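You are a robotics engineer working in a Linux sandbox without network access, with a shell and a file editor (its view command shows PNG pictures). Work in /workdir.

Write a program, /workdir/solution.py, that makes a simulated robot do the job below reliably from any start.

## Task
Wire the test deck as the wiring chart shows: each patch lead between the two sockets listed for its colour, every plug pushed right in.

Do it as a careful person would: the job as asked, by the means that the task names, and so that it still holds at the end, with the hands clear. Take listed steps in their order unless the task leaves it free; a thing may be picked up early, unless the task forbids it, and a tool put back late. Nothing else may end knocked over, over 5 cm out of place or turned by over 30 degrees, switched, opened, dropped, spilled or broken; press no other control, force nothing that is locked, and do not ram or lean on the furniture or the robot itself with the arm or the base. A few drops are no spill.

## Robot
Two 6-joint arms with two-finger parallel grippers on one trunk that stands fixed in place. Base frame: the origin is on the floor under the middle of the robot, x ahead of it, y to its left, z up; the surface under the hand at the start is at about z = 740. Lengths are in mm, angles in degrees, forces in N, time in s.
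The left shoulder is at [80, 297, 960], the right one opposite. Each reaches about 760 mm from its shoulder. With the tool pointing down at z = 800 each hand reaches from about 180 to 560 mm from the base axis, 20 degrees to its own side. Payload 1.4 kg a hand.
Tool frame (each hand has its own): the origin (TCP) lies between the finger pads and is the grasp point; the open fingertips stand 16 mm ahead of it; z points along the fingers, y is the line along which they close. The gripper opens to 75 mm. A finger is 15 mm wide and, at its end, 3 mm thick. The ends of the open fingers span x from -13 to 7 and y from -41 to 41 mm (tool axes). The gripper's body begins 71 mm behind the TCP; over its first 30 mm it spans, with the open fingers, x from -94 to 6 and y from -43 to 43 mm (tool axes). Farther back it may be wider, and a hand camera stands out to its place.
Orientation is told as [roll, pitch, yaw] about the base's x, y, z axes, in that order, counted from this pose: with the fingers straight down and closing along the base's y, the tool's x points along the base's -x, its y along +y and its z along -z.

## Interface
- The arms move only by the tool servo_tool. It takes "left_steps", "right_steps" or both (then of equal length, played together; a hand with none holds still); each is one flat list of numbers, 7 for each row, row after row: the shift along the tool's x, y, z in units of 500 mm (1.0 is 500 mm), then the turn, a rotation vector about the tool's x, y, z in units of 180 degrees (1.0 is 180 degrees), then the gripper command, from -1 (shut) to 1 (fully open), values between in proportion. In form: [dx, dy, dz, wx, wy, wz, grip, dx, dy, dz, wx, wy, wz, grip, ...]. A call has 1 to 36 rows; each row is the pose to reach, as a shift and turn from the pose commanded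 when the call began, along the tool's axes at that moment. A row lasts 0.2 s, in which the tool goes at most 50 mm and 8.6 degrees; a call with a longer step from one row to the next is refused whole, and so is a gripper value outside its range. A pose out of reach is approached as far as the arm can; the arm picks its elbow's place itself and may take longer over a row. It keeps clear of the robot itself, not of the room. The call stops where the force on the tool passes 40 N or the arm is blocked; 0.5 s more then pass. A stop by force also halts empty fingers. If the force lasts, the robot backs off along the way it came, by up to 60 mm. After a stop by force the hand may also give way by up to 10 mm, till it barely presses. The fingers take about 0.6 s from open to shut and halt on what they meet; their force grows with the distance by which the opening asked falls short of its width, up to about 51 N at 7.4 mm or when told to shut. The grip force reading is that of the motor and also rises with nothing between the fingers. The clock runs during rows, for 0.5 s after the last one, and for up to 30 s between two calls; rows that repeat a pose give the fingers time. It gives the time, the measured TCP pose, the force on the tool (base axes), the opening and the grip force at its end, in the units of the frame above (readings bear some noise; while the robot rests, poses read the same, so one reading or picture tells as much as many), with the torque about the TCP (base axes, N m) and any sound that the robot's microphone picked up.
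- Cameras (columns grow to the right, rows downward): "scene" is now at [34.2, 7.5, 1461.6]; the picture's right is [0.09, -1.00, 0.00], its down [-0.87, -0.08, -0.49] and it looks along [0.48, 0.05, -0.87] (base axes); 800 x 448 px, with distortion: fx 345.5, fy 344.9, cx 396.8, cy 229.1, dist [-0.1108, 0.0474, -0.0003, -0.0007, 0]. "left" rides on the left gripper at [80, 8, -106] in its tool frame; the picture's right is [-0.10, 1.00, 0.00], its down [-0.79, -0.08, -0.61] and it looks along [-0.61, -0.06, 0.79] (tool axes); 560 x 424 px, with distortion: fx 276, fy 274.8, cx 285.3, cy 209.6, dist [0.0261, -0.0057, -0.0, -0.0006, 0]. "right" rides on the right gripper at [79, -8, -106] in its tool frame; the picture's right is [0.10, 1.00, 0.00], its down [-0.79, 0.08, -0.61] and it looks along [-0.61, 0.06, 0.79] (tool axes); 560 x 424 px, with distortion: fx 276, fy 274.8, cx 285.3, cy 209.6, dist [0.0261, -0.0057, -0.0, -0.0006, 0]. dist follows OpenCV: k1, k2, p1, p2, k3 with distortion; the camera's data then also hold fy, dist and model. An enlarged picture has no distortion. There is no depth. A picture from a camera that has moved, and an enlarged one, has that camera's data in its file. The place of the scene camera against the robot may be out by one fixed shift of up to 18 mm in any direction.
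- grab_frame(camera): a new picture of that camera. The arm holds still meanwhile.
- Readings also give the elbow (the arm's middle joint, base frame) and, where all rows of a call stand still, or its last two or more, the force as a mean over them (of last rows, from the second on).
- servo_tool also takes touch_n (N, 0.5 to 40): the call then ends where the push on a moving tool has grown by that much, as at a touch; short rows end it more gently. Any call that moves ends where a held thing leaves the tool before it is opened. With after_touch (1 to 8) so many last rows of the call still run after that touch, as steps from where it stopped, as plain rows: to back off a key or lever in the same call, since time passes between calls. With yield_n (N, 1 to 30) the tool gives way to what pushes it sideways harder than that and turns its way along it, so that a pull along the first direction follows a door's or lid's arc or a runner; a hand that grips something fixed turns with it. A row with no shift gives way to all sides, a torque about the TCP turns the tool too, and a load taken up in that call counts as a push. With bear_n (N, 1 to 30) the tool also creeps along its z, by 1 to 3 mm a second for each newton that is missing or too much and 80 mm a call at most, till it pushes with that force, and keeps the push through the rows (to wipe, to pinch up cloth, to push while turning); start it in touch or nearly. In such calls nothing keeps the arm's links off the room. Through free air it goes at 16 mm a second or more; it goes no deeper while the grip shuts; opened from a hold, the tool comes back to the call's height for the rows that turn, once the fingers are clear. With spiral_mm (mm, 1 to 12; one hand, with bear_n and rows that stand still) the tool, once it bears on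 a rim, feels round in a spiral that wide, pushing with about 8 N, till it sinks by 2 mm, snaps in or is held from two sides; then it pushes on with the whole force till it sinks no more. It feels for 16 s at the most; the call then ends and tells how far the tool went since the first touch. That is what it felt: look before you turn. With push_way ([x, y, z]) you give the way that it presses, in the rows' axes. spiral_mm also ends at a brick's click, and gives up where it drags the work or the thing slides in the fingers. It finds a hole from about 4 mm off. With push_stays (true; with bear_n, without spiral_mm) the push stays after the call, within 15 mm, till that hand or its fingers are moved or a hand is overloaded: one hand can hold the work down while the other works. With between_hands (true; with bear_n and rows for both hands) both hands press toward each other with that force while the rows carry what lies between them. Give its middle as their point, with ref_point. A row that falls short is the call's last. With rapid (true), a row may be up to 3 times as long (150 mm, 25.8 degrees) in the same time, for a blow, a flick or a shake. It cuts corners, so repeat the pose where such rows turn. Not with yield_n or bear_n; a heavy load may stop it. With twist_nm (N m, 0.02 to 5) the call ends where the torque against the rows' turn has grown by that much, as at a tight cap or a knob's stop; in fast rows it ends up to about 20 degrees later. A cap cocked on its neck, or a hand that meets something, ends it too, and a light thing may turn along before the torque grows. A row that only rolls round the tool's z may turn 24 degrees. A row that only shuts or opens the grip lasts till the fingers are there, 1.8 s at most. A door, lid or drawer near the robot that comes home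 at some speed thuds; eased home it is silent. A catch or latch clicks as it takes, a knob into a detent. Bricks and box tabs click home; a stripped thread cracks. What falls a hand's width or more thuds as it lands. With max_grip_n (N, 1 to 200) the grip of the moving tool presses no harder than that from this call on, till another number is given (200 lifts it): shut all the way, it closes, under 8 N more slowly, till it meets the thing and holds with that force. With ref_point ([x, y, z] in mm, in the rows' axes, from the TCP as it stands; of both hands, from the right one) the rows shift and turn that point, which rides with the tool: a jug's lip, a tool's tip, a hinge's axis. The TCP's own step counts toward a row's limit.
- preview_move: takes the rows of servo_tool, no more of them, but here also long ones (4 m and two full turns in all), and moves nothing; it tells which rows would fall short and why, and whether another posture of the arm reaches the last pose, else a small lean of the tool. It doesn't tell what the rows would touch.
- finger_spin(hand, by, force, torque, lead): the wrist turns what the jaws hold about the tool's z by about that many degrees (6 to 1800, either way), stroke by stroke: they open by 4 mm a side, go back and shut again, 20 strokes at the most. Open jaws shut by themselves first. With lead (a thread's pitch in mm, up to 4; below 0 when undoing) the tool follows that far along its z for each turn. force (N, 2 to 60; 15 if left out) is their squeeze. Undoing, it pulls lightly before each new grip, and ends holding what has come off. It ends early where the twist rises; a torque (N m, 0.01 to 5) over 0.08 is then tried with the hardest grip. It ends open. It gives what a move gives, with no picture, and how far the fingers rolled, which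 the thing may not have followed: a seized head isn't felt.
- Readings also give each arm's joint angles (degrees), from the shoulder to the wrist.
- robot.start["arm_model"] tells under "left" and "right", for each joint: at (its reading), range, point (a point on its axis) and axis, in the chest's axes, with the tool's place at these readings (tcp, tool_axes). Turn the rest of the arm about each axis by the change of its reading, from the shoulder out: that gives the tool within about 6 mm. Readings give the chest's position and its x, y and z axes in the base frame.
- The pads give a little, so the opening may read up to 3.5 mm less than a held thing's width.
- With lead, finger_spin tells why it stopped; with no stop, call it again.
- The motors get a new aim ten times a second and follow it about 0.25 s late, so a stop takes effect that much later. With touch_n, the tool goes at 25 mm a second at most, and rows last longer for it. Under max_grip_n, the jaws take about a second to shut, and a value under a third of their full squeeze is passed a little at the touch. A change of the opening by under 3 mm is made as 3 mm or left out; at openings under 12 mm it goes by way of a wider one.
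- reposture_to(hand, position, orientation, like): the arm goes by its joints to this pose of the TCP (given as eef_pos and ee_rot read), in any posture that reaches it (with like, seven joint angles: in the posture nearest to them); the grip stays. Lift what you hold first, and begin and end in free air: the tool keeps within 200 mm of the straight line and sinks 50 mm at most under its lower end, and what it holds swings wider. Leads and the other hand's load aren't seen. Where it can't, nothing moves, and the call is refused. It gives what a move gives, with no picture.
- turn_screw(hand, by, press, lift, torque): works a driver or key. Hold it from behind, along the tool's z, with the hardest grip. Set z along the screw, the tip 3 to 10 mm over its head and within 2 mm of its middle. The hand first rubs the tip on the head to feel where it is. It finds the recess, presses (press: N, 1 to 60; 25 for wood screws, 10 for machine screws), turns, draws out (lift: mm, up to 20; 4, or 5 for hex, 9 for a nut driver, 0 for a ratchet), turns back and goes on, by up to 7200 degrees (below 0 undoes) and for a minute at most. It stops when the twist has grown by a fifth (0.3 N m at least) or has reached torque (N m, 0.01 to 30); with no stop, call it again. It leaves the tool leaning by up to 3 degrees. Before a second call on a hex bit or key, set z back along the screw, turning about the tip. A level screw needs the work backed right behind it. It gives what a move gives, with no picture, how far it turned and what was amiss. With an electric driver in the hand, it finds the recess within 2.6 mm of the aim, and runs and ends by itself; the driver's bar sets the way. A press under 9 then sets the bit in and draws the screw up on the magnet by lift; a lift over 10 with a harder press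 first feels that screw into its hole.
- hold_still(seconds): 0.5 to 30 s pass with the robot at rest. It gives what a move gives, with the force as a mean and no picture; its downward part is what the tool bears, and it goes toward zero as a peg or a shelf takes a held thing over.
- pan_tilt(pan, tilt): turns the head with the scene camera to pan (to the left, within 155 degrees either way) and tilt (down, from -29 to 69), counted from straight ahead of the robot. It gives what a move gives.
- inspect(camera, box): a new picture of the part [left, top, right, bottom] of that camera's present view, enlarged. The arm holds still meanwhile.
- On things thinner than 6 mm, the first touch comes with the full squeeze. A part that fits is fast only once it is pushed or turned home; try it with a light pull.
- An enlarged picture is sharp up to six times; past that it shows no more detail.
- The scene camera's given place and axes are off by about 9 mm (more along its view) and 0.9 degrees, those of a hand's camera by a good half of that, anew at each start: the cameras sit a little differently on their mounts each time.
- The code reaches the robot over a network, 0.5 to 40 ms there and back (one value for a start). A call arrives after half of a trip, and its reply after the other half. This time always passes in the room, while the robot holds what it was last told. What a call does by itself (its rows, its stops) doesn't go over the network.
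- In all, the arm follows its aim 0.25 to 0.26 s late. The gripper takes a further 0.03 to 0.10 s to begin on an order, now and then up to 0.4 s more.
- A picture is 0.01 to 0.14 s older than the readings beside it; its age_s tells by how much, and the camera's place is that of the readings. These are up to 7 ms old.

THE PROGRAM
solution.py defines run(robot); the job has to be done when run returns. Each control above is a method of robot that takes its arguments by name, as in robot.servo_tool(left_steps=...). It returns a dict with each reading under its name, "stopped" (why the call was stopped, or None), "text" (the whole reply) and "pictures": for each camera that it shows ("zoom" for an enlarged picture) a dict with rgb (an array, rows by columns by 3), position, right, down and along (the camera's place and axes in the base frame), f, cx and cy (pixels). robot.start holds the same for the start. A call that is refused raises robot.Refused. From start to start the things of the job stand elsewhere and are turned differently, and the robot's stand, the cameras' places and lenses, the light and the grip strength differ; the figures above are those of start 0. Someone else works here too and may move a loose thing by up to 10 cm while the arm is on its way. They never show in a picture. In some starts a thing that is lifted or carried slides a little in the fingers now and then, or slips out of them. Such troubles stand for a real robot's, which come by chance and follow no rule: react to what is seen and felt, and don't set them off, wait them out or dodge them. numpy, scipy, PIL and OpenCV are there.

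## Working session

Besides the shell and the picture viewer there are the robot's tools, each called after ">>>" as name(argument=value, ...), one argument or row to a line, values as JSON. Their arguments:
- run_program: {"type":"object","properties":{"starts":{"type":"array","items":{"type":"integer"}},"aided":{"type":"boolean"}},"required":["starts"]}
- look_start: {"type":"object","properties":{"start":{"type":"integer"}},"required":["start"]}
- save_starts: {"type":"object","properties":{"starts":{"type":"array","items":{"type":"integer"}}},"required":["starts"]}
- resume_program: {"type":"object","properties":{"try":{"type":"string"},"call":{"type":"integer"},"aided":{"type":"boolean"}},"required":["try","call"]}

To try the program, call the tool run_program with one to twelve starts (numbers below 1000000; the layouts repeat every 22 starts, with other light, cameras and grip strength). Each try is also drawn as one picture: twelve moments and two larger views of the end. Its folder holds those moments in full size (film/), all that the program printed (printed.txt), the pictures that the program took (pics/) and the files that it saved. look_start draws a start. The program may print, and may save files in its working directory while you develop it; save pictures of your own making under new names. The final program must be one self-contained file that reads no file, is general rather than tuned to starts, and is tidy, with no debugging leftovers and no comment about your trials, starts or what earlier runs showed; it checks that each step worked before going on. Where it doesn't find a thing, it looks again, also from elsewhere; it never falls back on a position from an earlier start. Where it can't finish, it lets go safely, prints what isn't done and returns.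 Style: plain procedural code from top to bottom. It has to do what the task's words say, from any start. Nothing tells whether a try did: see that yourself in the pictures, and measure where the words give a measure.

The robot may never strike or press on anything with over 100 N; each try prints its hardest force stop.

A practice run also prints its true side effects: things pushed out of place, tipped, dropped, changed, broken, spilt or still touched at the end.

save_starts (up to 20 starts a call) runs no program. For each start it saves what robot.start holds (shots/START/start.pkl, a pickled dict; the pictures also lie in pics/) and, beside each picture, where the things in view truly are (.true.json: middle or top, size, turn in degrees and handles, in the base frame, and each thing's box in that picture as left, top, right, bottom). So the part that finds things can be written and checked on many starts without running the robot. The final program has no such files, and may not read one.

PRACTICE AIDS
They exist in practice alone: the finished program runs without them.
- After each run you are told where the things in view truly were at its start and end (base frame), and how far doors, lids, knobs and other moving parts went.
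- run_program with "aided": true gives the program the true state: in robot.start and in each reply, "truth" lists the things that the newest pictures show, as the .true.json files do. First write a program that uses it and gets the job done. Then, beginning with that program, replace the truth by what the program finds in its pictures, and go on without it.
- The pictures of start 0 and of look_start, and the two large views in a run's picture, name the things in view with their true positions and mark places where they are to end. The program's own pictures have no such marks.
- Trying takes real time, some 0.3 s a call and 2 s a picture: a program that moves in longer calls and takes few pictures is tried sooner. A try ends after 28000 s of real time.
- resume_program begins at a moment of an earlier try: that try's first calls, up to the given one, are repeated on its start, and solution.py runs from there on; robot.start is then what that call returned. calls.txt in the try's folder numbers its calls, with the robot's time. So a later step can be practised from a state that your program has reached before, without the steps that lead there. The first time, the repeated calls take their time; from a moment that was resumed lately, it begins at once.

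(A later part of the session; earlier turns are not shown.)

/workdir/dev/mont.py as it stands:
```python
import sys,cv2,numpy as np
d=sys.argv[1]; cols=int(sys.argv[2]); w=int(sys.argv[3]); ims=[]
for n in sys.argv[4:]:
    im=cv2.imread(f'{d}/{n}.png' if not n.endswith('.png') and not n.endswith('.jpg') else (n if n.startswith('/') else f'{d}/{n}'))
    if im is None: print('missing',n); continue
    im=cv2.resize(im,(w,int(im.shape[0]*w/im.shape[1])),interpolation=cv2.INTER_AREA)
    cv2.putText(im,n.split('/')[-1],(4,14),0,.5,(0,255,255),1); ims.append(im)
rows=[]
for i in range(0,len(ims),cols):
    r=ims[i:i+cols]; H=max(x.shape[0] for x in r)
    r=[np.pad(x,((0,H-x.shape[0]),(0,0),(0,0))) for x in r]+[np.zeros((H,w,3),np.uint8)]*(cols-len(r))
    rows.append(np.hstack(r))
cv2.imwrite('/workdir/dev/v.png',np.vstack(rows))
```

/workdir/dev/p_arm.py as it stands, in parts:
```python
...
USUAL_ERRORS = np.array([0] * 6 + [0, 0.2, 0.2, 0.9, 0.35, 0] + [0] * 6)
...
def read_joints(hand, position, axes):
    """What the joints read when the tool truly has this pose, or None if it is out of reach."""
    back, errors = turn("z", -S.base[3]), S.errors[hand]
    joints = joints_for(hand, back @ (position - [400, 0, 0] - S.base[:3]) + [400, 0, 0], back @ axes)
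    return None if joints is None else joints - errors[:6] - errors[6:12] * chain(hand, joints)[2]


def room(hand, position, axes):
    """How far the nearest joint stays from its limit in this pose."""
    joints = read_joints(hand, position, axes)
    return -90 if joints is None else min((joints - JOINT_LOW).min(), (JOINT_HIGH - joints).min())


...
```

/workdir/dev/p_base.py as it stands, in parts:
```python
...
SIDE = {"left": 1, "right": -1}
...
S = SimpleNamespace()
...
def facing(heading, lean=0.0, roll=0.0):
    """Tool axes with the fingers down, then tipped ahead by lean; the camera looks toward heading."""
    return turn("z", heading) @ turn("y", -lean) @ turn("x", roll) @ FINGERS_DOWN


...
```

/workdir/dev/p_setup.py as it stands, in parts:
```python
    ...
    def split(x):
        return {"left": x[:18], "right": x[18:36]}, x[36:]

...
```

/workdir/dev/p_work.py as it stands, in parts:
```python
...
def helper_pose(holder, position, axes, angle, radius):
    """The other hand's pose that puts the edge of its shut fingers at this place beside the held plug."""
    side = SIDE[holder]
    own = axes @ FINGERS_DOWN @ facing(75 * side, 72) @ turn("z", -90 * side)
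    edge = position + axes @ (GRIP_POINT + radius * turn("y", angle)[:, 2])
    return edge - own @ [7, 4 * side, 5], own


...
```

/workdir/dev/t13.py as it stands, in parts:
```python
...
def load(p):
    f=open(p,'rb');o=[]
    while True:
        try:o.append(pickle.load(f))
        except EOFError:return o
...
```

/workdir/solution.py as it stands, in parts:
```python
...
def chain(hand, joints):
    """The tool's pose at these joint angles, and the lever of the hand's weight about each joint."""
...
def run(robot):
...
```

```bash
cd /workdir; ls runs | tail -12; ls runs/017_start27; cat runs/017_start27/log.txt | cut -c1-200 | head -90
```

```text
014_start27
014_start28
014_start29
015_start26
015_start27
015_start28
015_start29
016_start27
017_start26
017_start27
017_start28
017_start29
calls.txt
film
film.png
held_104_purple.jpg
held_104_purple.pkl
held_116_purple.jpg
held_116_purple.pkl
held_152_purple.jpg
held_152_purple.pkl
held_171_purple.jpg
held_171_purple.pkl
held_184_purple.jpg
held_184_purple.pkl
held_274_blue.jpg
held_274_blue.pkl
held_290_blue.jpg
held_290_blue.pkl
in_193_purple.jpg
in_193_purple.pkl
in_298_blue.jpg
in_298_blue.pkl
log.txt
o_purple.jpg
pics
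printed.txt
rows.pkl
solution.py
st_blue_225.pkl
st_blue_240.pkl
st_purple_122.pkl
st_purple_199.pkl
st_purple_207.pkl
st_purple_215.pkl
st_purple_55.pkl
st_purple_72.pkl
trace.txt
chart 0.94 True 1.00
   plugs red 0.96 269,180 w182 c0.00 | 0.92 268,232 w182 c0.00 | 0.24 706,206 w256 c0.47
   plugs orange 0.94 514,-302 w182 c0.00 | 0.93 513,-250 w182 c0.00 | 0.19 654,-286 w32 c0.00
   plugs yellow 0.93 384,-396 w148 c0.00 | 0.93 410,-351 w148 c0.00 | 0.39 233,424 w188 c0.00
   plugs green 0.91 570,-346 w182 c0.00 | 0.89 573,-398 w182 c0.01 | 0.26 710,-381 w30 c0.00
   plugs blue 0.91 377,407 w200 c0.36 | 0.80 360,456 w198 c0.01 | 0.25 413,444 w174 c0.90
   plugs purple 0.90 642,381 w162 c0.08 | 0.89 626,331 w162 c0.16 | 0.33 749,346 w342 c0.00
   plugs white 0.88 326,-310 w204 c0.00 | 0.88 304,-263 w204 c0.00 | 0.41 557,-29 w266 c0.20
   plugs black 0.88 549,272 w210 c0.00 | 0.85 522,316 w212 c0.00 | 0.55 538,124 w6 c0.42
fit 20 2.28 0.78 [ 0.4 -0.1 -0.4  0.2  0.1 -0.1 -0.2  0.3] 
 [  0.3  -0.5  -0.5  -0.5   0.8   1.   -0.    0.2   0.1   1.    0.4   0.  -10.4  -4.9   4.9   0.2   0.3   0.1] 
 [ 0.4 -0.9  0.3 -1.2  1.4 -0.4  0.   0.3  0.1  1.   0.3  0.   4.2 -2.9 -5.1  0.5 -0.6  0.2] [ -9.6 -12.4  -0.5   0.8]
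calls 55 77.15 deck [418.9   1.9 772. ]
purple 7 t=68 #55 right left 36 False cost 60.32 [228.  376.2 -26. ] 162
   plugs purple 0.88 642,382 w160 c0.00 | 0.85 623,334 w158 c0.01 | 0.18 647,324 w168 c0.00
   plugs purple 0.88 641,379 w160 c0.00 | 0.40 622,333 w174 c0.02 | 0.14 690,367 w-8 c0.00
   down [-4.1  0.4 -3.4]
   grip 10.10 58.40
   plugs purple 0.95 279,-54 w258 c0.00 | 0.91 246,21 w214 c0.13 | 0.23 328,86 w76 c0.03
purple 7 t=106 #75 right right 0 False cost 0.00 [-140.4  -54.2  -26. ] 258
   plugs purple 0.96 279,-52 w258 c0.00 | 0.23 299,12 w64 c0.02 | 0.20 304,28 w66 c0.03
   plugs purple 0.98 278,-51 w258 c0.00 | 0.15 288,-2 w74 c0.00
   down [-0.2 -1.  -1.9]
   grip 10.40 58.10
   edge 118.51 25.54 [0.2, -1.7, -1.6] 11.50 6.30
   edge 88.10 21.99 [-0.8, 0.9, 2.6] 11.50 6.90
   edge 68.42 22.95 [-1.0, -0.8, 2.1] 11.50 6.20
   edge 68.42 22.95 [-1.1, 0.4, 3.2] 11.50 6.40
   edge 68.42 22.95 [-0.5, -0.5, 2.9] 11.50 6.80
   edge 68.42 22.95 [0.3, -0.1, 2.6] 11.50 6.50
   edge 69.45 22.67 [-0.9, 0.5, 2.5] 11.50 6.80
   edge 69.45 22.67 [-0.3, 0.2, 2.1] 11.50 6.50
   edge 69.45 22.67 [-0.9, 0.0, 2.7] 11.50 6.40
   held prior 64.45 -> 69.93 centre [ 4.3  0.7 14.7] x [ 5.5  0.7  1.   5.5 -0. ] score 0.56 truth [(([ 1.8,  2. , 15. ]), (69.378015701837))]
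   edge -97.36 70.57 [2.8, 1.7, -1.0] 11.20 9.80
   held prior -102.36 -> -98.88 centre [ 6.5 -0.3 12. ] x [ 6.3  0.1 -1.5  3.5  1.8] score 0.35 truth [(([ 3. ,  1.9, 15.1]), (69.48895269642466))]
SETBACK purple the right hand can't reach [ 481. -106.  888.]
   plugs purple 0.72 274,-103 w174 c0.07 | 0.33 310,-92 w188 c0.13 | 0.11 333,-106 w34 c0.20
purple 7 t=175 #125 right right 0 False cost 4.07 [-146.1 -103.1  -26. ] 174
   plugs purple 0.56 274,-101 w176 c0.04 | 0.33 317,-87 w192 c0.42 | 0.18 292,-98 w194 c0.03
   plugs purple 0.68 275,-100 w178 c0.05 | 0.37 316,-86 w12 c0.72 | 0.18 292,-97 w196 c0.16
   down [ 2.  -0.7 -0.8]
   grip 10.80 58.40
   edge 113.15 28.10 [0.4, -1.0, -1.0] 11.20 7.60
   edge 74.30 21.07 [-0.5, -1.0, 2.0] 11.50 7.50
   edge 48.77 23.78 [-0.8, -0.7, 1.2] 11.50 7.60
   edge 48.77 23.78 [-0.7, -0.6, 0.6] 11.50 7.50
   edge 48.77 23.78 [-0.2, -0.8, 1.3] 11.50 7.40
   edge 48.77 23.78 [-1.0, -0.5, 1.3] 11.50 7.60
   edge 48.77 23.78 [-1.4, 0.4, -0.2] 11.50 8.00
   edge 49.09 24.41 [-0.8, -0.6, 0.5] 11.50 7.80
   edge 49.09 24.41 [-0.3, 0.4, 1.4] 11.50 7.60
   held prior 44.09 -> 36.04 centre [1.9 1.2 8.3] x [-0.3  1.1 -0.5 -8.  -0.5] score 0.50 truth [(([6.7, 3. , 2.4]), (32.37241117135694))]
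   edge 67.60 23.59 [0.2, -1.1, -1.1] 11.50 6.30
   edge 44.93 25.28 [-0.4, 0.4, 1.6] 11.50 6.60
   edge 43.69 24.72 [-0.7, -0.8, 0.9] 11.50 7.20
   edge 43.69 24.72 [-1.9, -0.5, 1.0] 11.50 6.30
   edge 43.69 24.72 [-1.6, -0.7, 2.1] 11.50 6.60
   edge 43.69 24.72 [-0.6, 0.0, 1.2] 11.50 6.70
   edge 43.69 24.72 [-0.4, -0.5, 1.2] 11.50 7.10
   edge 44.14 25.35 [-1.0, 0.5, 1.6] 11.50 6.70
   edge 44.14 25.35 [0.2, -0.5, 0.5] 11.50 6.50
   held prior 36.04 -> 32.70 centre [1.8 1.1 7.6] x [-0.4  1.1 -2.  -3.3  0. ] score 0.55 truth [(([6.9, 3. , 2.2]), (29.356657560338967))]
   edge 61.31 26.53 [-0.2, -0.4, 1.8] 11.50 7.00
   edge 35.80 27.79 [-1.5, -1.8, 0.8] 11.50 7.10
   edge 27.39 27.00 [-0.9, -1.1, 1.0] 11.50 7.10
   held prior 22.39 -> 22.39 centre [2.4 1.  6.5] x [-0.1  0.6 -4.  -0.  -1.8] score 0.54 truth [(([6.8, 3.3, 2.3]), (21.522578072627194))]
   socket 19 [ 0.3 -1.  -1. ] [-0.1  0.4  0.1]
   aim [-0.2 -0.3  3.6]
   in [ 0.8  1.3 -4.3] [-1.6, -0.1, 6.9]
   spiral [  3.7   1.7 -14. ] [0.4, -0.4, 0.8] ['head pan, tilt: [-0.1, 58.0]', 'stopped in row 3 (right hand): it sank and bears again, or is held from two sides; the commanded pose is now the measur
   push 14 [  3.3   2.3 -18.2] [-4.6, -2.0, 11.6] None
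   push 20 [  3.7   2.5 -20.3] [-6.6, -3.4, 20.4] snap
   eased [  4.7   2.1 -17.6] [-2.0, -0.7, 4.4]
   open [  3.9   6.  -17.4] [0.3, 0.7, 0.7]
   plugs purple 0.77 323,-102 w198 c0.05
purple 4 t=280 #202 right right 24 False cost 76.77 [ -97.1 -102.8  -26. ] 198
   plugs purple 0.42 323,-97 w216 c0.51
SETBACK purple its plug wasn't where it had been seen
   plugs purple 0.79 323,-102 w198 c0.05
purple 4 t=289 #210 right right 24 False cost 76.68 [ -97.1 -102.8  -26. ] 198
   plugs purple 0.39 323,-97 w216 c0.51
SETBACK purple its plug wasn't where it had been seen
   plugs purple 0.78 323,-102 w198 c0.05
purple 4 t=298 #218 right right 24 False cost 76.68 [ -97.1 -102.8  -26. ] 198
   plugs purple 0.42 323,-97 w216 c0.53
SETBACK purple its plug wasn't where it had been seen
blue 16 t=307 #225 right left 0 False cost 30.57 [-53.  454.9 -26. ] 198
   plugs blue 0.94 377,410 w198 c0.24 | 0.80 360,459 w198 c0.01 | 0.22 395,461 w140 c0.47
   plugs blue 0.85 360,459 w198 c0.01 | 0.72 378,411 w196 c0.27 | 0.21 391,461 w142 c0.47
```

```bash
cd /workdir; grep -n -A1 -E "^#(8[7-9]|9[0-9]|10[0-9]|11[0-3]) " runs/017_start27/trace.txt | cut -c1-260 | head -70
```

```text
101:#87 t130.7 r152 r n24 tip_plug p[ 287.1 -104.6  907.6] e[-0.1  1.5 30. ] F[-2.5 -2.5 -1.5] op10.4 gf58   
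102:#87 t130.7 r152 l n24 tip_plug p[210.6 -79.9 936.1] e[  71.9   -0.1 -134.7] F[ 0.  -1.2 -1.2] op0.0 gf44   
103-      miss [-2.9 -4.6 -2.4] [15. 71. 47. 31. 38. 26.]
--
105:#88 t132.0 r153 l n4 tip_plug p[ 260.6 -120.1  917.5] e[  72.1   -1.3 -135.3] F[-1.1  0.4  1.5] op0.0 gf43   
106-      miss [-0.1 -2.1  1.2] [27. 88. 75. 58. 30. 30.]
107:#89 t132.9 r154 l n2 settle p[ 260.8 -117.1  915.9] e[  71.9   -1.1 -134.9] F[ 0.5 -1.6  0.1] op0.0 gf43   
108-      miss [ 0.1  0.9 -0.3] [27. 89. 73. 61. 27. 30.]
109:#90 t134.1 r156 r n3 set_grip p[ 287.1 -102.4  907.8] e[ 0.2  1.3 29.7] F[-2.3 -2.6 -0.3] op11.5 gf6 {'max_grip_n': 5}  
110:#91 t135.6 r158 l n5 tip_plug p[ 262.3 -115.9  903. ] e[  73.    -1.7 -134.7] F[-0.8  0.9  2.6] op0.0 gf44   
111-      miss [2.2 0.  7. ] [27. 93. 73. 54. 31. 28.]
112:#92 t137.0 r161 l n4 tip_plug p[ 264.8 -115.9  894.7] e[  72.6   -0.7 -135.5] F[-1.  -0.8  2.1] op0.0 gf44   
113-      miss [ 0.2 -0.8  3.3] [27. 93. 73. 51. 31. 27.]
114:#93 t137.7 r161 l n3 tip_plug p[ 264.8 -115.9  894.7] e[  72.6   -0.7 -135.5] F[-1.1  0.4  3.2] op0.0 gf44   
115-      miss [-5.8 -3.7  9.6] [27. 93. 73. 55. 31. 30.]
116:#94 t138.4 r162 l n3 tip_plug p[ 264.8 -115.9  894.7] e[  72.6   -0.7 -135.5] F[-0.5 -0.5  2.9] op0.0 gf44   
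117-      miss [-5.8 -3.7  9.6] [27. 93. 73. 55. 31. 30.]
118:#95 t139.1 r163 l n3 tip_plug p[ 264.8 -115.9  894.7] e[  72.6   -0.7 -135.5] F[ 0.3 -0.1  2.6] op0.0 gf43   
119-      miss [-5.8 -3.7  9.6] [27. 93. 73. 55. 31. 30.]
120:#96 t139.8 r164 l n3 tip_plug p[ 264.8 -115.9  894.7] e[  72.6   -0.7 -135.5] F[-0.9  0.5  2.5] op0.0 gf44   
121-      miss [-5.8 -3.7  9.6] [27. 93. 73. 55. 31. 30.]
122:#97 t140.6 r164 l n3 tip_plug p[ 264.8 -115.9  894.7] e[  72.6   -0.7 -135.5] F[-0.3  0.2  2.1] op0.0 gf44   
123-      miss [-5.4 -3.4  9.8] [27. 93. 73. 55. 31. 30.]
124:#98 t141.3 r165 l n3 tip_plug p[ 264.8 -115.9  894.7] e[  72.6   -0.7 -135.5] F[-0.9  0.   2.7] op0.0 gf43   
125-      miss [-5.4 -3.4  9.8] [27. 93. 73. 55. 31. 30.]
126:#99 t142.0 r166 l n3 tip_plug p[ 264.6 -116.2  894.6] e[  72.6   -0.7 -135.6] F[-0.4  0.6  1.8] op0.0 gf44   
127-      miss [-5.6 -3.7  9.7] [27. 93. 73. 55. 31. 30.]
128:#100 t143.1 r167 r n3 set_grip p[ 290.5 -102.   907.1] e[-0.4  0.6 29.6] F[-1.  -2.  -1.8] op10.4 gf57 {'max_grip_n': 200}  
129:#101 t146.0 r172 l n26 tip_plug p[368.   18.4 887.7] e[  38.7   -8.4 -105.5] F[-19.8  -3.2   1.5] op0.0 gf43   
130-      miss [  38.  -371.6  -92.3] [27. 93. 80. 62. 31. 38.]
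131:#103 t146.8 r173 r n2 see_held p[363.4 -69.4 912.8] e[ -0.3 -17.4  25.9] F[15.3  3.  -3.3] op10.4 gf58   
132-      miss [ -4.2 -17.6  -3.5] [15. 74. 48. 37. 42. 26.]
133:#105 t147.8 r175 r n9 tip_plug p[363.7 -69.  912.9] e[ -0.3 -17.5  25.7] F[13.   4.1 -2. ] op10.4 gf58   
134:#105 t147.8 r175 l n9 tip_plug p[367.9  18.3 888. ] e[  38.8   -8.5 -105.6] F[-12.6  -9.5   1.3] op0.0 gf44   
135-      miss [73.7 31.   2.9] [15. 80. 55. 38. 49. 34.]
--
137:#106 t150.2 r180 l n9 tip_plug p[394.9 -35.4 903.5] e[  78.9   20.7 -123.6] F[-0.4  1.3  2.2] op0.0 gf43   
138-      miss [60.  45.7  0.8] [35. 93. 87. 69. 38. 44.]
139:#107 t151.7 r183 l n5 settle p[340.7 -72.9 905.3] e[  77.7   17.6 -135.8] F[ 2.8  1.1 -1.7] op0.0 gf43   
140-      miss [5.8 8.2 2.6] [35. 95. 87. 73. 39. 45.]
141:#108 t152.6 r185 l n2 settle p[338.1 -78.7 904.2] e[  77.2   16.9 -137.4] F[ 1.5  5.8 -0.5] op0.0 gf44   
142-      miss [3.2 2.4 1.5] [36. 95. 85. 73. 39. 45.]
143:#109 t153.5 r187 l n2 settle p[336.4 -79.4 903.2] e[  77.1   16.8 -138.2] F[ 2.   0.5 -1. ] op0.0 gf43   
144-      miss [1.5 1.7 0.5] [36. 95. 84. 73. 39. 46.]
145:#110 t154.4 r190 l n2 settle p[334.5 -80.9 903.6] e[  77.1   16.9 -138.5] F[ 3.   1.5 -1.7] op0.0 gf43   
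146-      miss [-0.4  0.2  0.9] [36. 95. 85. 73. 39. 45.]
147:#111 t155.6 r192 r n3 set_grip p[ 281.7 -111.9  906.7] e[-1.3  4.4 29.5] F[ 0.1 -1.3  0. ] op11.2 gf10 {'max_grip_n': 5}  
148:#112 t156.7 r195 r n3 set_grip p[ 281.6 -111.8  906.7] e[-1.2  4.4 29.6] F[ 0.4 -1.7  1.2] op10.4 gf58 {'max_grip_n': 200}  
149:#113 t159.6 r201 l n27 tip_plug p[357.1  -7.4 883. ] e[  44.2   -8.1 -110.5] F[-13.7  -0.9   0.9] op0.0 gf44   
150-      miss [  27.1 -397.4  -97. ] [ 42. 102.  88.  73.  39.  50.]
```

View /workdir/runs/017_start27/film.png

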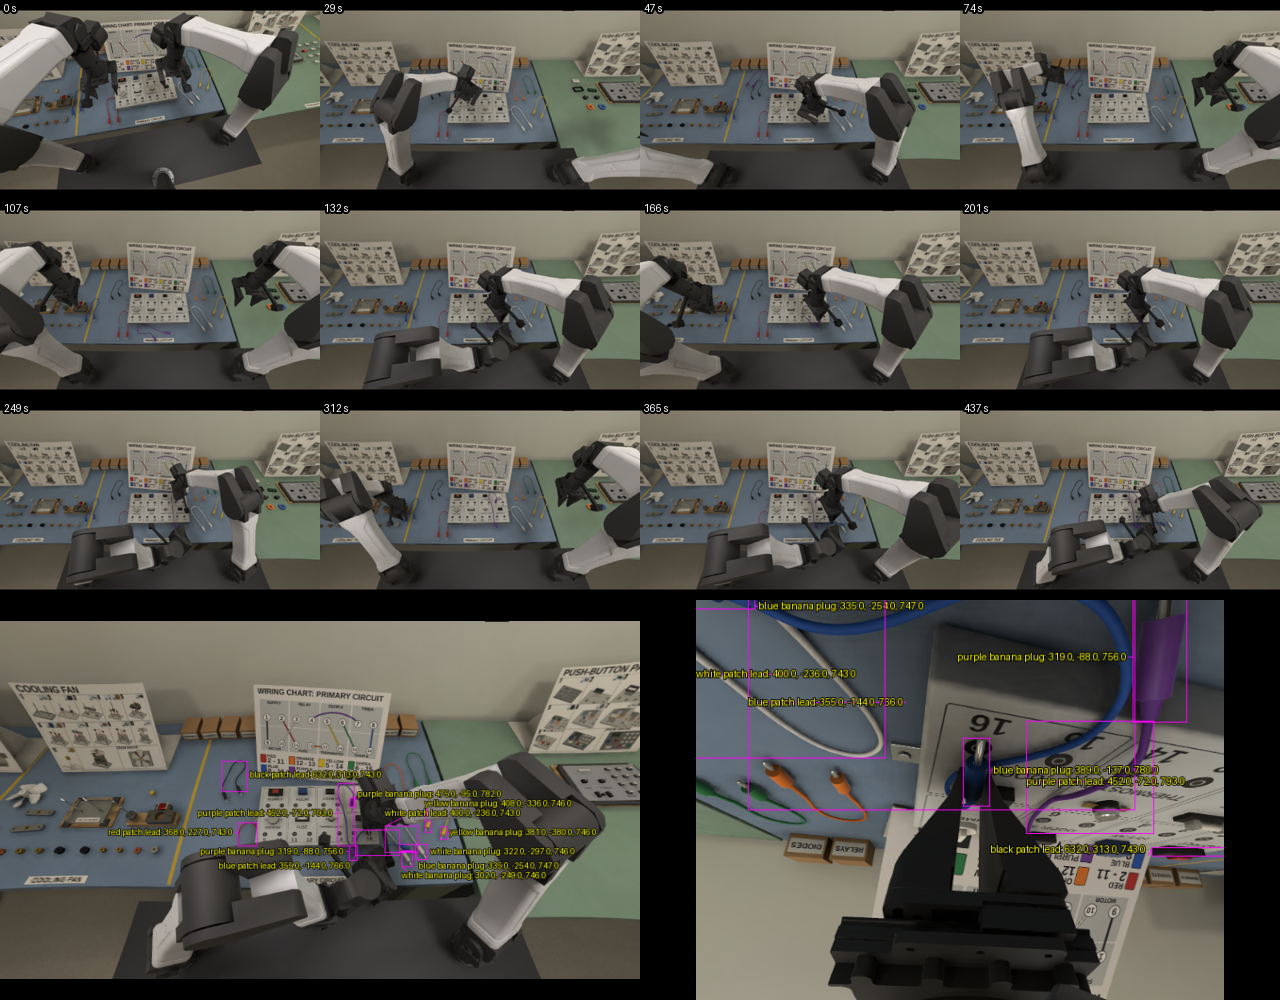

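```bash
cd /workdir; python3 - <<'E'
import pickle, numpy as np
np.set_printoptions(precision=1, suppress=True, linewidth=200)
f=open('runs/017_start27/rows.pkl','rb')
R={}
while True:
    try: n,rows,o,r=pickle.load(f); R[n]=(rows,o,r)
    except EOFError: break
for n in (91,92,93,94,95,101):
    rows,o,r=R[n]
    print(n,[ (a.round(1).tolist(),b.round(1).tolist()) for a,b in rows['left']][-3:])
    print('   ',[l for l in r['text'].split('\n') if not l.split(':')[0] in r and not l.startswith('chest') and not l.startswith('head')], r['left_joint angles'], r['left_eef_pos'])
print(R[93][2]['text'])
E
sed -n 88,96p runs/017_start27/calls.txt | cut -c1-300
```

```text
91 [([-0.2, -24.3, 5.9], [1.1, -0.6, 0.9]), ([0.4, -28.7, 7.4], [1.2, -0.6, 0.9]), ([0.4, -28.7, 7.4], [1.2, -0.6, 0.9])]
    [] [77.5, 25.5, 0.0, 139.5, -54.8, 119.6, -78.9] [271.3, -101.3, 901.4]
92 [([0.3, -6.3, 2.9], [1.4, -0.4, 1.4]), ([2.5, -9.3, 4.5], [0.7, -0.6, 1.0]), ([2.5, -9.3, 4.5], [0.7, -0.6, 1.0])]
    [] [76.9, 27.3, 0.0, 139.7, -56.6, 118.5, -80.2] [273.7, -100.9, 893.0]
93 [([2.3, -2.6, 1.9], [-0.0, -0.1, 0.3]), ([6.3, -6.4, 4.1], [-0.0, -0.1, 0.3]), ([6.3, -6.4, 4.1], [-0.0, -0.1, 0.3])]
    [] [76.9, 27.3, 0.0, 139.7, -56.6, 118.5, -80.2] [273.7, -100.9, 892.9]
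94 [([2.6, -4.8, 1.8], [0.4, 0.0, 0.1]), ([6.6, -8.6, 4.0], [0.4, -0.0, 0.1]), ([6.6, -8.6, 4.0], [0.4, -0.0, 0.1])]
    [] [76.9, 27.3, 0.0, 139.7, -56.6, 118.5, -80.2] [273.8, -100.9, 892.8]
95 [([2.7, -4.9, 1.8], [0.5, 0.0, 0.1]), ([6.6, -8.8, 4.0], [0.5, 0.0, 0.1]), ([6.6, -8.8, 4.0], [0.5, 0.0, 0.1])]
    [] [76.9, 27.3, 0.0, 139.7, -56.6, 118.5, -80.2] [273.8, -100.8, 892.7]
101 [([394.2, -26.3, -307.0], [36.3, 77.9, -109.0]), ([390.8, -21.8, -332.3], [35.7, 80.9, -116.8]), ([390.8, -21.8, -332.3], [35.7, 80.9, -116.8])]
    [] [50.9, 13.3, 0.0, 123.2, 7.2, 104.6, -58.2] [377.7, 32.7, 885.2]
time_s: 137.7
left_eef_pos: [273.7, -100.9, 892.9]
left_ee_rot: [72.2, 0.2, -136.9]
left_contact_force: [-1.1, 0.4, 3.2]
left_moment: [-0.03, 0.0, 0.0]
left_opening: 0.0
left_gripper_force: 44.0
left_joint angles: [76.9, 27.3, 0.0, 139.7, -56.6, 118.5, -80.2]
left_elbow: [91.9, 162.0, 1195.2]
left hand out of reach, approached as far as the arm can: row 1 (row 1: the arm would meet the robot's body; short by 4.0 mm and 0.0 degrees)
right_eef_pos: [295.6, -88.6, 908.2]
right_ee_rot: [0.8, 2.0, 27.9]
right_contact_force: [-1.5, -1.5, -1.3]
right_moment: [-0.01, -0.04, 0.02]
right_opening: 11.5
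right_gripper_force: 6.4
right_joint angles: [39.6, 22.5, 0.0, 94.3, 65.0, 88.8, 11.7]
right_elbow: [153.0, -222.9, 1203.9]
left joints allow a turn about the tool's z of: [0.0, -90.0]
chest position: [-0.1, 0.0, 960.0]
chest axes: [[1.0, 0.0, 0.0], [0.0, 1.0, 0.0], [0.0, 0.0, 1.0]]
head pan, tilt: [-0.1, 58.0]
88 132.0 s servo_tool
89 132.9 s servo_tool
90 134.1 s servo_tool
91 135.6 s servo_tool
92 137.0 s servo_tool
93 137.7 s servo_tool
94 138.4 s servo_tool
95 139.1 s servo_tool
96 139.8 s servo_tool
```

```bash
cd /workdir; python3 - <<'E'
import pickle, numpy as np, glob, re
np.set_printoptions(precision=0, suppress=True, linewidth=200)
exec(open('solution.py').read().split("def run(robot)")[0])
for d in sorted(glob.glob('runs/017*'))+sorted(glob.glob('runs/016*')):
    f=open(d+'/rows.pkl','rb'); last=None
    while True:
        try: n,rows,o,r=pickle.load(f)
        except EOFError: break
        for l in r['text'].split('\n'):
            if 'out of reach' in l:
                h=l.split()[0]; j=np.delete(r[h+'_joint angles'],2); p,R,_=chain(h,j)
                w=p+R@[-44,0,-166.3]
                why=re.search(r'\((.*)\)',l).group(1)[:110]
                key=(h,tuple((w/10).round()))
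                if key!=last: print(d[-6:],n,h[0],'tcp',p,'wr',w,'j',j,'|',why)
                last=key
E
```

```text
tart26 147 l tcp [406.5 206.2 920.8] wr [ 338.7  146.8 1067.3] j [ 28.8   6.4 117.9  29.7 111.9 -33.8] | row 10: the arm would meet the other arm; short by 10.0 mm and 3.0 degrees
tart26 157 r tcp [281.8 -13.3 909.8] wr [ 317.6   13.6 1075.9] j [50.6 31.1 80.9 68.1 89.1 10.4] | row 1: the arm would meet the other arm; short by 22.0 mm and 1.0 degrees
tart26 192 l tcp [410.1 204.3 923.1] wr [ 339.3  145.2 1068.3] j [ 29.    6.4 117.8  28.8 112.3 -34.3] | row 10: the arm would meet the other arm; short by 7.0 mm and 2.0 degrees
tart26 193 l tcp [409.8 203.8 922.8] wr [ 338.9  144.7 1067.9] j [ 29.1   6.4 117.9  28.7 112.3 -34.4] | row 1: the arm would meet the other arm; short by 28.0 mm and 6.0 degrees
tart26 202 r tcp [280.3 -16.7 911.8] wr [ 317.2   10.9 1077.5] j [50.4 30.6 81.3 68.6 89.  10.4] | row 1: the arm would meet the other arm; short by 23.0 mm and 1.0 degrees
tart26 235 l tcp [409.3 205.7 925.3] wr [ 338.3  146.3 1070.4] j [ 28.9   5.9 117.9  29.  112.5 -33.8] | row 10: the arm would meet the other arm; short by 10.0 mm and 3.0 degrees
tart26 245 r tcp [282.2 -13.8 908.8] wr [ 318.3   13.3 1074.8] j [50.5 31.2 81.  68.  89.1 10.4] | row 1: the arm would meet the other arm; short by 23.0 mm and 1.0 degrees
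tart26 257 r tcp [281.7 -13.9 909.1] wr [ 318.   13. 1075.] j [50.5 31.1 81.1 68.  89.  10.5] | row 1: the arm would meet the robot's body; short by 0.0 mm and 0.0 degrees
tart26 278 l tcp [407.4 207.2 924.5] wr [ 336.   148.3 1069.5] j [ 28.8   5.3 118.8  28.5 112.3 -34.2] | row 10: the arm would meet the other arm; short by 11.0 mm and 3.0 degrees
tart26 288 r tcp [282.4 -14.2 910.1] wr [ 318.5   12.4 1076.1] j [50.4 31.  81.  68.1 89.1 10.7] | row 1: the arm would meet the other arm; short by 23.0 mm and 2.0 degrees
tart27 93 l tcp [ 273.9 -101.   892.8] wr [133.4 -15.6 943.6] j [ 76.9  27.3 139.7 -56.6 118.5 -80.2] | row 1: the arm would meet the robot's body; short by 4.0 mm and 0.0 degrees
tart27 101 l tcp [377.8  32.9 885. ] wr [ 272.4   38.7 1020.9] j [ 50.9  13.3 123.2   7.2 104.6 -58.2] | row 12: the arm would meet the other arm; short by 9.0 mm and 2.0 degrees
tart27 103 r tcp [369.6 -56.8 912.3] wr [ 367.2  -60.9 1084.3] j [37.9 22.6 92.2 49.3 92.8 13. ] | row 1: the arm would meet the other arm; short by 15.0 mm and 1.0 degrees
tart27 113 l tcp [366.7   7.1 880.3] wr [ 250.2   24.3 1005.7] j [ 55.4  14.6 126.8  -2.5 107.4 -60.2] | row 12: the arm would meet the other arm; short by 11.0 mm and 2.0 degrees
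tart27 115 r tcp [344.9 -70.1 902.8] wr [ 360.6  -63.4 1074. ] j [38.2 23.4 93.  54.6 91.6 11.9] | row 1: the arm would meet the other arm; short by 20.0 mm and 1.0 degrees
tart27 117 l tcp [358.4  26.9 885.5] wr [ 250.7   30.6 1019.6] j [ 54.7  12.4 124.3   9.  107.2 -60.5] | row 4: the arm would meet the other arm; short by 11.0 mm and 7.0 degrees
tart27 140 l tcp [ 276.1 -100.9  885.2] wr [135.8 -15.9 937. ] j [ 76.5  28.9 139.5 -57.7 118.1 -80. ] | row 3: the arm would meet the robot's body; short by 5.0 mm and 1.0 degrees
tart27 149 l tcp [411.8  81.6 891.8] wr [ 300.6   61.1 1021.5] j [ 44.8  13.6 122.8   6.6 111.2 -53. ] | row 12: the arm would meet the other arm; short by 7.0 mm and 2.0 degrees
tart27 151 r tcp [301.3 -85.5 911.1] wr [ 343.3  -64.8 1076.6] j [39.7 22.9 92.9 65.1 89.5 12.4] | row 1: the arm would meet the other arm; short by 16.0 mm and 1.0 degrees
tart27 158 l tcp [ 266.  -100.8  882.2] wr [123.8 -22.  938.3] j [ 78.8  28.4 138.3 -53.4 121.9 -76.8] | row 4: the arm would meet the robot's body; short by 6.0 mm and 0.0 degrees
tart27 168 l tcp [425.3  91.4 876.2] wr [ 317.4   68.3 1008.1] j [ 42.   16.7 122.3   4.1 110.1 -51.4] | row 13: the arm would meet the other arm; short by 19.0 mm and 4.0 degrees
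tart27 170 r tcp [291.3 -88.1 908.9] wr [ 335.7  -69.5 1074.1] j [39.9 21.1 96.  63.8 87.8 10.2] | row 1: the arm would meet the other arm; short by 18.0 mm and 2.0 degrees
tart27 181 l tcp [278.2 -92.7 882.2] wr [137.7  -9.2 935.7] j [ 75.9  28.3 140.9 -57.5 117.8 -80.7] | row 1: the arm would meet the robot's body; short by 32.0 mm and 1.0 degrees
tart27 263 l tcp [ 271.4 -154.5  896.4] wr [146.  -47.4 945.4] j [ 76.1  31.5 131.3 -54.4 109.2 -84.5] | row 1: the arm would meet the robot's body; short by 6.0 mm and 1.0 degrees
tart27 287 l tcp [ 290.  -147.7  879.5] wr [163.5 -40.7 925.8] j [ 73.1  35.6 131.8 -59.4 106.7 -88.7] | row 1: the arm would meet the robot's body; short by 17.0 mm and 0.0 degrees
tart28 73 l tcp [ 260.4 -170.4  897.7] wr [134.2 -64.5 947.3] j [ 78.5  32.8 127.5 -51.2 111.9 -83.9] | row 1: the arm would meet the robot's body; short by 5.0 mm and 1.0 degrees
tart28 107 l tcp [ 259.6 -164.   892.8] wr [133.2 -59.7 945. ] j [ 78.5  32.4 128.7 -50.9 112.1 -83.5] | row 2: the arm would meet the robot's body; short by 9.0 mm and 1.0 degrees
tart28 150 l tcp [ 253.9 -167.8  897. ] wr [128.4 -62.2 948.9] j [ 79.3  31.9 128.3 -50.4 112.4 -82.5] | row 3: the arm would meet the robot's body; short by 5.0 mm and 0.0 degrees
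tart28 396 l tcp [ 260.9 -166.2  895.7] wr [133.6 -61.5 945. ] j [ 78.5  32.8 128.3 -51.7 112.4 -84.8] | row 3: the arm would meet the robot's body; short by 11.0 mm and 1.0 degrees
tart28 415 l tcp [ 257.8 -164.4  895. ] wr [131.3 -60.2 947.4] j [ 78.8  31.9 128.6 -50.1 112.4 -83.5] | row 3: the arm would meet the robot's body; short by 11.0 mm and 1.0 degrees
tart28 578 l tcp [ 255.3 -188.7  899.5] wr [128.5 -84.4 950.6] j [ 79.9  34.5 122.4 -47.  113.6 -82.9] | row 3: the arm would meet the robot's body; short by 7.0 mm and 1.0 degrees
tart29 91 l tcp [ 282.2 -175.8  900. ] wr [152.9 -72.5 946.8] j [ 76.   34.7 124.5 -51.5 111.  -84. ] | row 2: the arm would meet the robot's body; short by 5.0 mm and 1.0 degrees
tart29 116 l tcp [ 287.8 -170.2  878.4] wr [155.6 -69.5 922.7] j [ 75.5  39.1 125.  -56.  111.9 -88. ] | row 3: the arm would meet the robot's body; short by 37.0 mm and 2.0 degrees
tart29 132 r tcp [ 464.7 -194.4  905.2] wr [ 487.1 -191.1 1075.8] j [14.3 37.3 71.2 64.2 89.5  1.2] | row 5: the arm would meet the other arm; short by 2.0 mm and 3.0 degrees
tart29 160 l tcp [ 281.2 -175.5  900. ] wr [151.6 -72.7 947.2] j [ 76.2  34.6 124.5 -51.3 111.4 -83.5] | row 1: the arm would meet the robot's body; short by 3.0 mm and 1.0 degrees
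tart29 185 l tcp [ 290.7 -170.6  880.9] wr [159.5 -68.6 925.4] j [ 74.9  38.6 125.  -55.6 110.8 -88.3] | row 1: the arm would meet the robot's body; short by 4.0 mm and 0.0 degrees
tart29 226 l tcp [ 280.4 -175.6  899.5] wr [152.  -71.9 948.3] j [ 76.1  34.2 124.6 -50.4 110.7 -83.8] | row 4: the arm would meet the robot's body; short by 4.0 mm and 0.0 degrees
tart29 251 l tcp [ 292.2 -167.7  880.7] wr [159.3 -68.2 925.8] j [ 74.9  38.4 125.1 -55.2 111.7 -87.7] | row 1: the arm would meet the robot's body; short by 5.0 mm and 0.0 degrees
```

```bash
cd /workdir; ls runs/017_start2[689] | grep -E "jpg|runs" | tr '\n' ' '; python3 dev/mont.py runs/017_start27 2 700 o_purple.jpg in_193_purple.jpg in_298_blue.jpg held_290_blue.jpg
```

```text
runs/017_start26: held_158_orange.jpg held_203_orange.jpg held_246_orange.jpg held_289_orange.jpg in_168_orange.jpg in_213_orange.jpg in_256_orange.jpg in_295_orange.jpg o_orange.jpg o_white.jpg runs/017_start28: held_084_yellow.jpg held_101_yellow.jpg held_119_yellow.jpg held_162_yellow.jpg held_181_yellow.jpg held_199_yellow.jpg held_242_yellow.jpg held_260_yellow.jpg held_278_yellow.jpg held_316_yellow.jpg held_333_yellow.jpg held_350_yellow.jpg held_390_yellow.jpg held_408_yellow.jpg held_427_yellow.jpg held_469_yellow.jpg held_488_yellow.jpg held_506_yellow.jpg held_590_green.jpg held_607_green.jpg held_625_green.jpg held_665_green.jpg held_683_green.jpg held_700_green.jpg o_green.jpg o_yellow.jpg runs/017_start29: held_102_purple.jpg held_119_purple.jpg held_171_purple.jpg held_188_purple.jpg held_237_purple.jpg held_254_purple.jpg in_127_purple.jpg in_196_purple.jpg in_263_purple.jpg 
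```

View /workdir/dev/v.png

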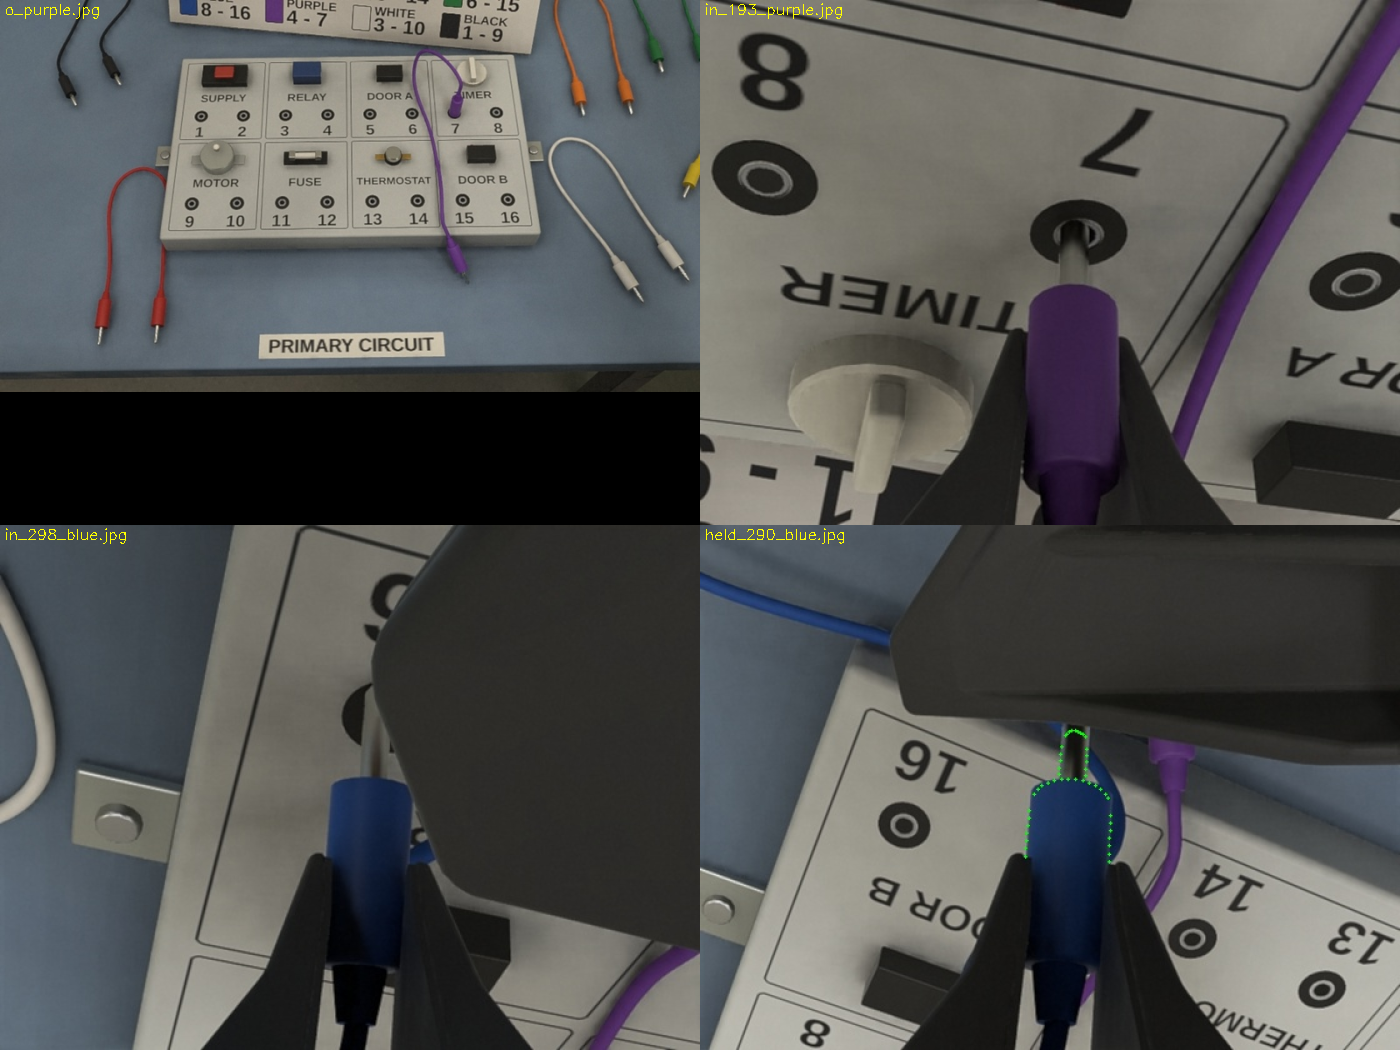

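```bash
cd /workdir; cat dev/t12.py | head -60; python3 - <<'E'
import pickle, numpy as np
d=pickle.load(open('shots/0/start.pkl','rb')) 
print([k for k in d if k!='pictures'])
E
```

```text
exec(''.join(open(f'dev/p_{n}.py').read() for n in('base','arm','work','dbg')))
S.errors={h:USUAL_ERRORS*1. for h in SIDE}; S.base=np.zeros(4)
def hp(holder, position, axes, angle, radius, rh, rl):
    side = SIDE[holder]
    own = axes @ FINGERS_DOWN @ facing(rh * side, rl) @ turn("z",-90*side)
    edge = position + axes @ (GRIP_POINT + radius * turn("y", angle)[:, 2])
    return edge - own @ [7, 5 * side, 3], own
def box(x0,x1,y,z0,z1): return np.array([[a,b,c] for a in np.linspace(x0,x1,8) for b in np.linspace(-y,y,7) for c in np.linspace(z0,z1,6)])
B=np.vstack([box(-94,7,50,-71,-170),box(55,100,25,-85,-130),box(-60,7,20,-45,-71)])
for rh,rl in [(75,68),(75,55),(60,55),(60,68),(90,55),(90,68),(75,45)]:
    p,R=hp('left',np.zeros(3),FINGERS_DOWN,25,22,rh,rl); p2,_=hp('left',np.zeros(3),FINGERS_DOWN,125,26,rh,rl)
    print(rh,rl,'gap',[round(length((q+B@R.T)[:,None]-B@FINGERS_DOWN).min()) for q in(p,p2)],'low',(p+B@R.T)[:,2].min().round())
    for hd,ln in [(0,0),(-15,0),(-30,0),(-15,15)]:
        out=[]
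        for x in (300,350):
          for y in (-40,20,80,140):
            P=np.array([x,y,880.]);A=facing(hd,ln); o=hp('left',P,A,40,22,rh,rl)
            j=read_joints('right',*o); 
            out.append('%3d/%3d(%d)'%(room('left',P,A),room('right',*o),-1 if j is None else np.minimum(j-JOINT_LOW,JOINT_HIGH-j).argmin()+1))
        print('   ',hd,ln,' '.join(out))
print()
for rh,rl in [(75,68),(75,76),(75,84),(65,80)]:
  for a in (25,90,115):
    p,R=hp('left',np.zeros(3),FINGERS_DOWN,a,24,rh,rl); D=length((p+B@R.T)[:,None]-B@FINGERS_DOWN); i,j=np.unravel_index(D.argmin(),D.shape); print(rh,rl,a,D.min().round(),B[i],B[j])
  for hd,ln in [(-15,0),(-30,0),(-45,0),(-30,-8)]:
        out=[]
        for x in (290,320):
          for y in (-40,20,80,140):
            P=np.array([x,y,880.]);A=facing(hd,ln); o=hp('left',P,A,40,22,rh,rl)
            j=read_joints('right',*o); 
            out.append('%3d/%3d(%d)'%(room('left',P,A),room('right',*o),-1 if j is None else np.minimum(j-JOINT_LOW,JOINT_HIGH-j).argmin()+1))
        print('   ',hd,ln,' '.join(out))
['stopped', 'text', 'time_s', 'left_eef_pos', 'left_ee_rot', 'left_contact_force', 'left_moment', 'left_opening', 'left_gripper_force', 'left_joint angles', 'left_elbow', 'right_eef_pos', 'right_ee_rot', 'right_contact_force', 'right_moment', 'right_opening', 'right_gripper_force', 'right_joint angles', 'right_elbow', 'chest position', 'chest axes', 'head pan, tilt', 'arm_model']
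```

```bash
cd /workdir; python3 - <<'E'
import pickle, numpy as np, glob, re
exec(open('solution.py').read().split("def run(robot)")[0])
np.set_printoptions(precision=0, suppress=True, linewidth=200)
P=[]
for d in sorted(glob.glob('runs/017*')):
    f=open(d+'/rows.pkl','rb'); last=None
    while True:
        try: n,rows,o,r=pickle.load(f)
        except EOFError: break
        for l in r['text'].split('\n'):
            if 'out of reach' in l and 'body' in l and l.startswith('left'):
                j=np.delete(r['left_joint angles'],2); p,R,_=chain('left',j)
                key=tuple((p/10).round())
                if key!=last: P.append((p,R,j,r['left_elbow']))
                last=key
best=[]
for x in range(-140,101,10):
  for y in (-45,-20,0,20,45):
    for z in range(-260,-40,10):
        Q=np.array([p+R@[x,y,z] for p,R,j,e in P])
        best.append((Q[:,0].std(),'x',x,y,z,Q.mean(0)))
        for cx in (-40,0,40):
            best.append((np.hypot(Q[:,0]-cx,Q[:,1]).std(),'r%d'%cx,x,y,z,Q.mean(0)))
for b in sorted(best,key=lambda b:b[0])[:6]: print(b)
for p,R,j,e in P[::2]: print(p, p+R@[-94,0,-100], p+R@[-94,0,-170], p+R@[-44,0,-166], j, e)
E
```

```text
(np.float64(6.97501007565314), 'r40', -110, -45, -260, array([ 23., -15., 928.]))
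(np.float64(7.023608992459176), 'r40', -100, -45, -260, array([ 31.,  -9., 929.]))
(np.float64(7.786963104105407), 'r40', -100, -20, -260, array([ 35., -16., 952.]))
(np.float64(8.190782302970481), 'r40', -100, -45, -250, array([ 37., -17., 926.]))
(np.float64(8.22725776036117), 'r40', -110, -20, -260, array([ 27., -22., 952.]))
(np.float64(8.4011302125931), 'r40', -110, -45, -250, array([ 29., -23., 925.]))
[ 274. -101.  893.] [140. -96. 923.] [ 95. -47. 944.] [134. -16. 943.] [ 77.  27. 140. -57. 118. -80.] [91.9, 162.0, 1195.2]
[ 266. -101.  882.] [ 133. -102.  916.] [ 86. -55. 940.] [124. -22. 938.] [ 79.  28. 138. -53. 122. -77.] [87.9, 156.8, 1192.1]
[ 271. -154.  896.] [ 140. -128.  925.] [102. -72. 946.] [146. -48. 945.] [ 76.  32. 131. -54. 109. -84.] [97.8, 147.0, 1185.2]
[ 260. -170.  898.] [ 129. -145.  926.] [ 91. -90. 947.] [134. -65. 947.] [ 78.  33. 128. -51. 112. -84.] [93.0, 139.8, 1182.0]
[ 260. -164.  893.] [ 128. -139.  923.] [ 90. -85. 945.] [133. -60. 945.] [ 78.  32. 129. -51. 112. -84.] [92.0, 142.0, 1183.0]
[ 256. -166.  895.] [ 125. -142.  927.] [ 87. -87. 949.] [130. -62. 948.] [ 79.  32. 128. -50. 113. -82.] [90.0, 143.0, 1184.0]
[ 262. -167.  897.] [ 130. -143.  924.] [ 91. -89. 945.] [134. -64. 946.] [ 78.  33. 128. -52. 113. -84.] [93.0, 140.0, 1182.0]
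[ 260. -166.  897.] [ 128. -141.  925.] [ 90. -86. 947.] [134. -61. 947.] [ 78.  32. 128. -51. 112. -84.] [92.0, 142.9, 1182.9]
[ 255. -167.  894.] [ 123. -143.  924.] [ 85. -88. 946.] [129. -63. 945.] [ 79.  33. 128. -51. 113. -83.] [89.8, 140.0, 1182.0]
[ 258. -164.  893.] [ 126. -140.  923.] [ 88. -85. 946.] [131. -60. 946.] [ 79.  32. 129. -50. 112. -84.] [91.0, 143.1, 1184.0]
[ 261. -166.  896.] [ 129. -141.  923.] [ 90. -87. 944.] [134. -62. 945.] [ 78.  33. 128. -52. 112. -85.] [93.0, 139.9, 1181.8]
[ 258. -164.  895.] [ 126. -140.  925.] [ 88. -86. 947.] [131. -60. 947.] [ 79.  32. 129. -50. 112. -84.] [91.3, 143.0, 1184.0]
[ 255. -169.  898.] [ 124. -145.  929.] [ 86. -90. 951.] [129. -65. 950.] [ 79.  32. 128. -50. 113. -82.] [90.0, 143.0, 1183.9]
[ 259. -167.  899.] [ 127. -143.  926.] [ 88. -89. 947.] [131. -63. 947.] [ 79.  33. 128. -52. 113. -84.] [90.9, 141.0, 1181.8]
[ 258. -185.  895.] [ 126. -161.  923.] [  88. -107.  946.] [132. -81. 947.] [ 79.  35. 123. -47. 113. -84.] [90.9, 133.0, 1176.8]
[ 260. -188.  896.] [ 128. -164.  924.] [  89. -109.  946.] [133. -84. 946.] [ 79.  35. 122. -48. 113. -84.] [91.9, 129.9, 1175.0]
[ 282. -176.  900.] [ 150. -153.  928.] [110. -99. 947.] [153. -73. 947.] [ 76.  35. 124. -52. 111. -84.] [101.0, 135.0, 1177.1]
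[ 281. -175.  900.] [ 149. -154.  928.] [109. -99. 948.] [152. -73. 947.] [ 76.  35. 124. -51. 111. -84.] [101.0, 135.2, 1177.1]
[ 280. -176.  900.] [ 148. -152.  928.] [109. -98. 949.] [152. -72. 948.] [ 76.  34. 125. -50. 111. -84.] [100.0, 136.0, 1178.0]
```

```bash
cd /workdir; cat > dev/t15.py <<'E'
exec(''.join(open(f'dev/p_{n}.py').read() for n in('base','arm','work','dbg')))
S.errors={h:USUAL_ERRORS*1. for h in SIDE}; S.base=np.zeros(4)
B=np.array([[x,y,z] for x in(-94,7) for y in (-45,45) for z in (-71,-170)])
for z in (890,1000,1090):
 for y in (0,60,120,180,240):
  out=[]
  for x,hd,ln,ro in product((300,330,360,390),range(-50,31,10),(-15,0,15,30,45),(0,-15,-30,-45)):
    P=np.array([x,y,z*1.]);A=facing(hd,ln,ro)
    r1=room('left',P,A)
    if r1<10: continue
    o=helper_pose('left',P,A,20,23); ap=(o[0]-70*o[1][:,2]+20*A[:,0],o[1])
    r2=min(room('right',*o),room('right',*ap))
    tr=(ap[0]+B@ap[1].T)[:,0].min()
    out.append((min(r1,r2,20)+min(tr-150,0)*.3-abs(ln)*.02-abs(ro)*.02-x*.01,x,hd,ln,ro,round(r1),round(r2),round(tr),read_joints('right',*o) .round() if r2>0 else 0))
  out.sort(key=lambda t:-t[0])
  print(z,y); [print('    ',o[1:]) for o in out[:2]]
E
python3 dev/t15.py
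```

```text
Traceback (most recent call last):
  File "/workdir/dev/t15.py", line 1, in <module>
    exec(''.join(open(f'dev/p_{n}.py').read() for n in('base','arm','work','dbg')))
    ~~~~^^^^^^^^^^^^^^^^^^^^^^^^^^^^^^^^^^^^^^^^^^^^^^^^^^^^^^^^^^^^^^^^^^^^^^^^^^^
  File "<string>", line 487, in <module>
NameError: name 'GRIP_POINT' is not defined
```

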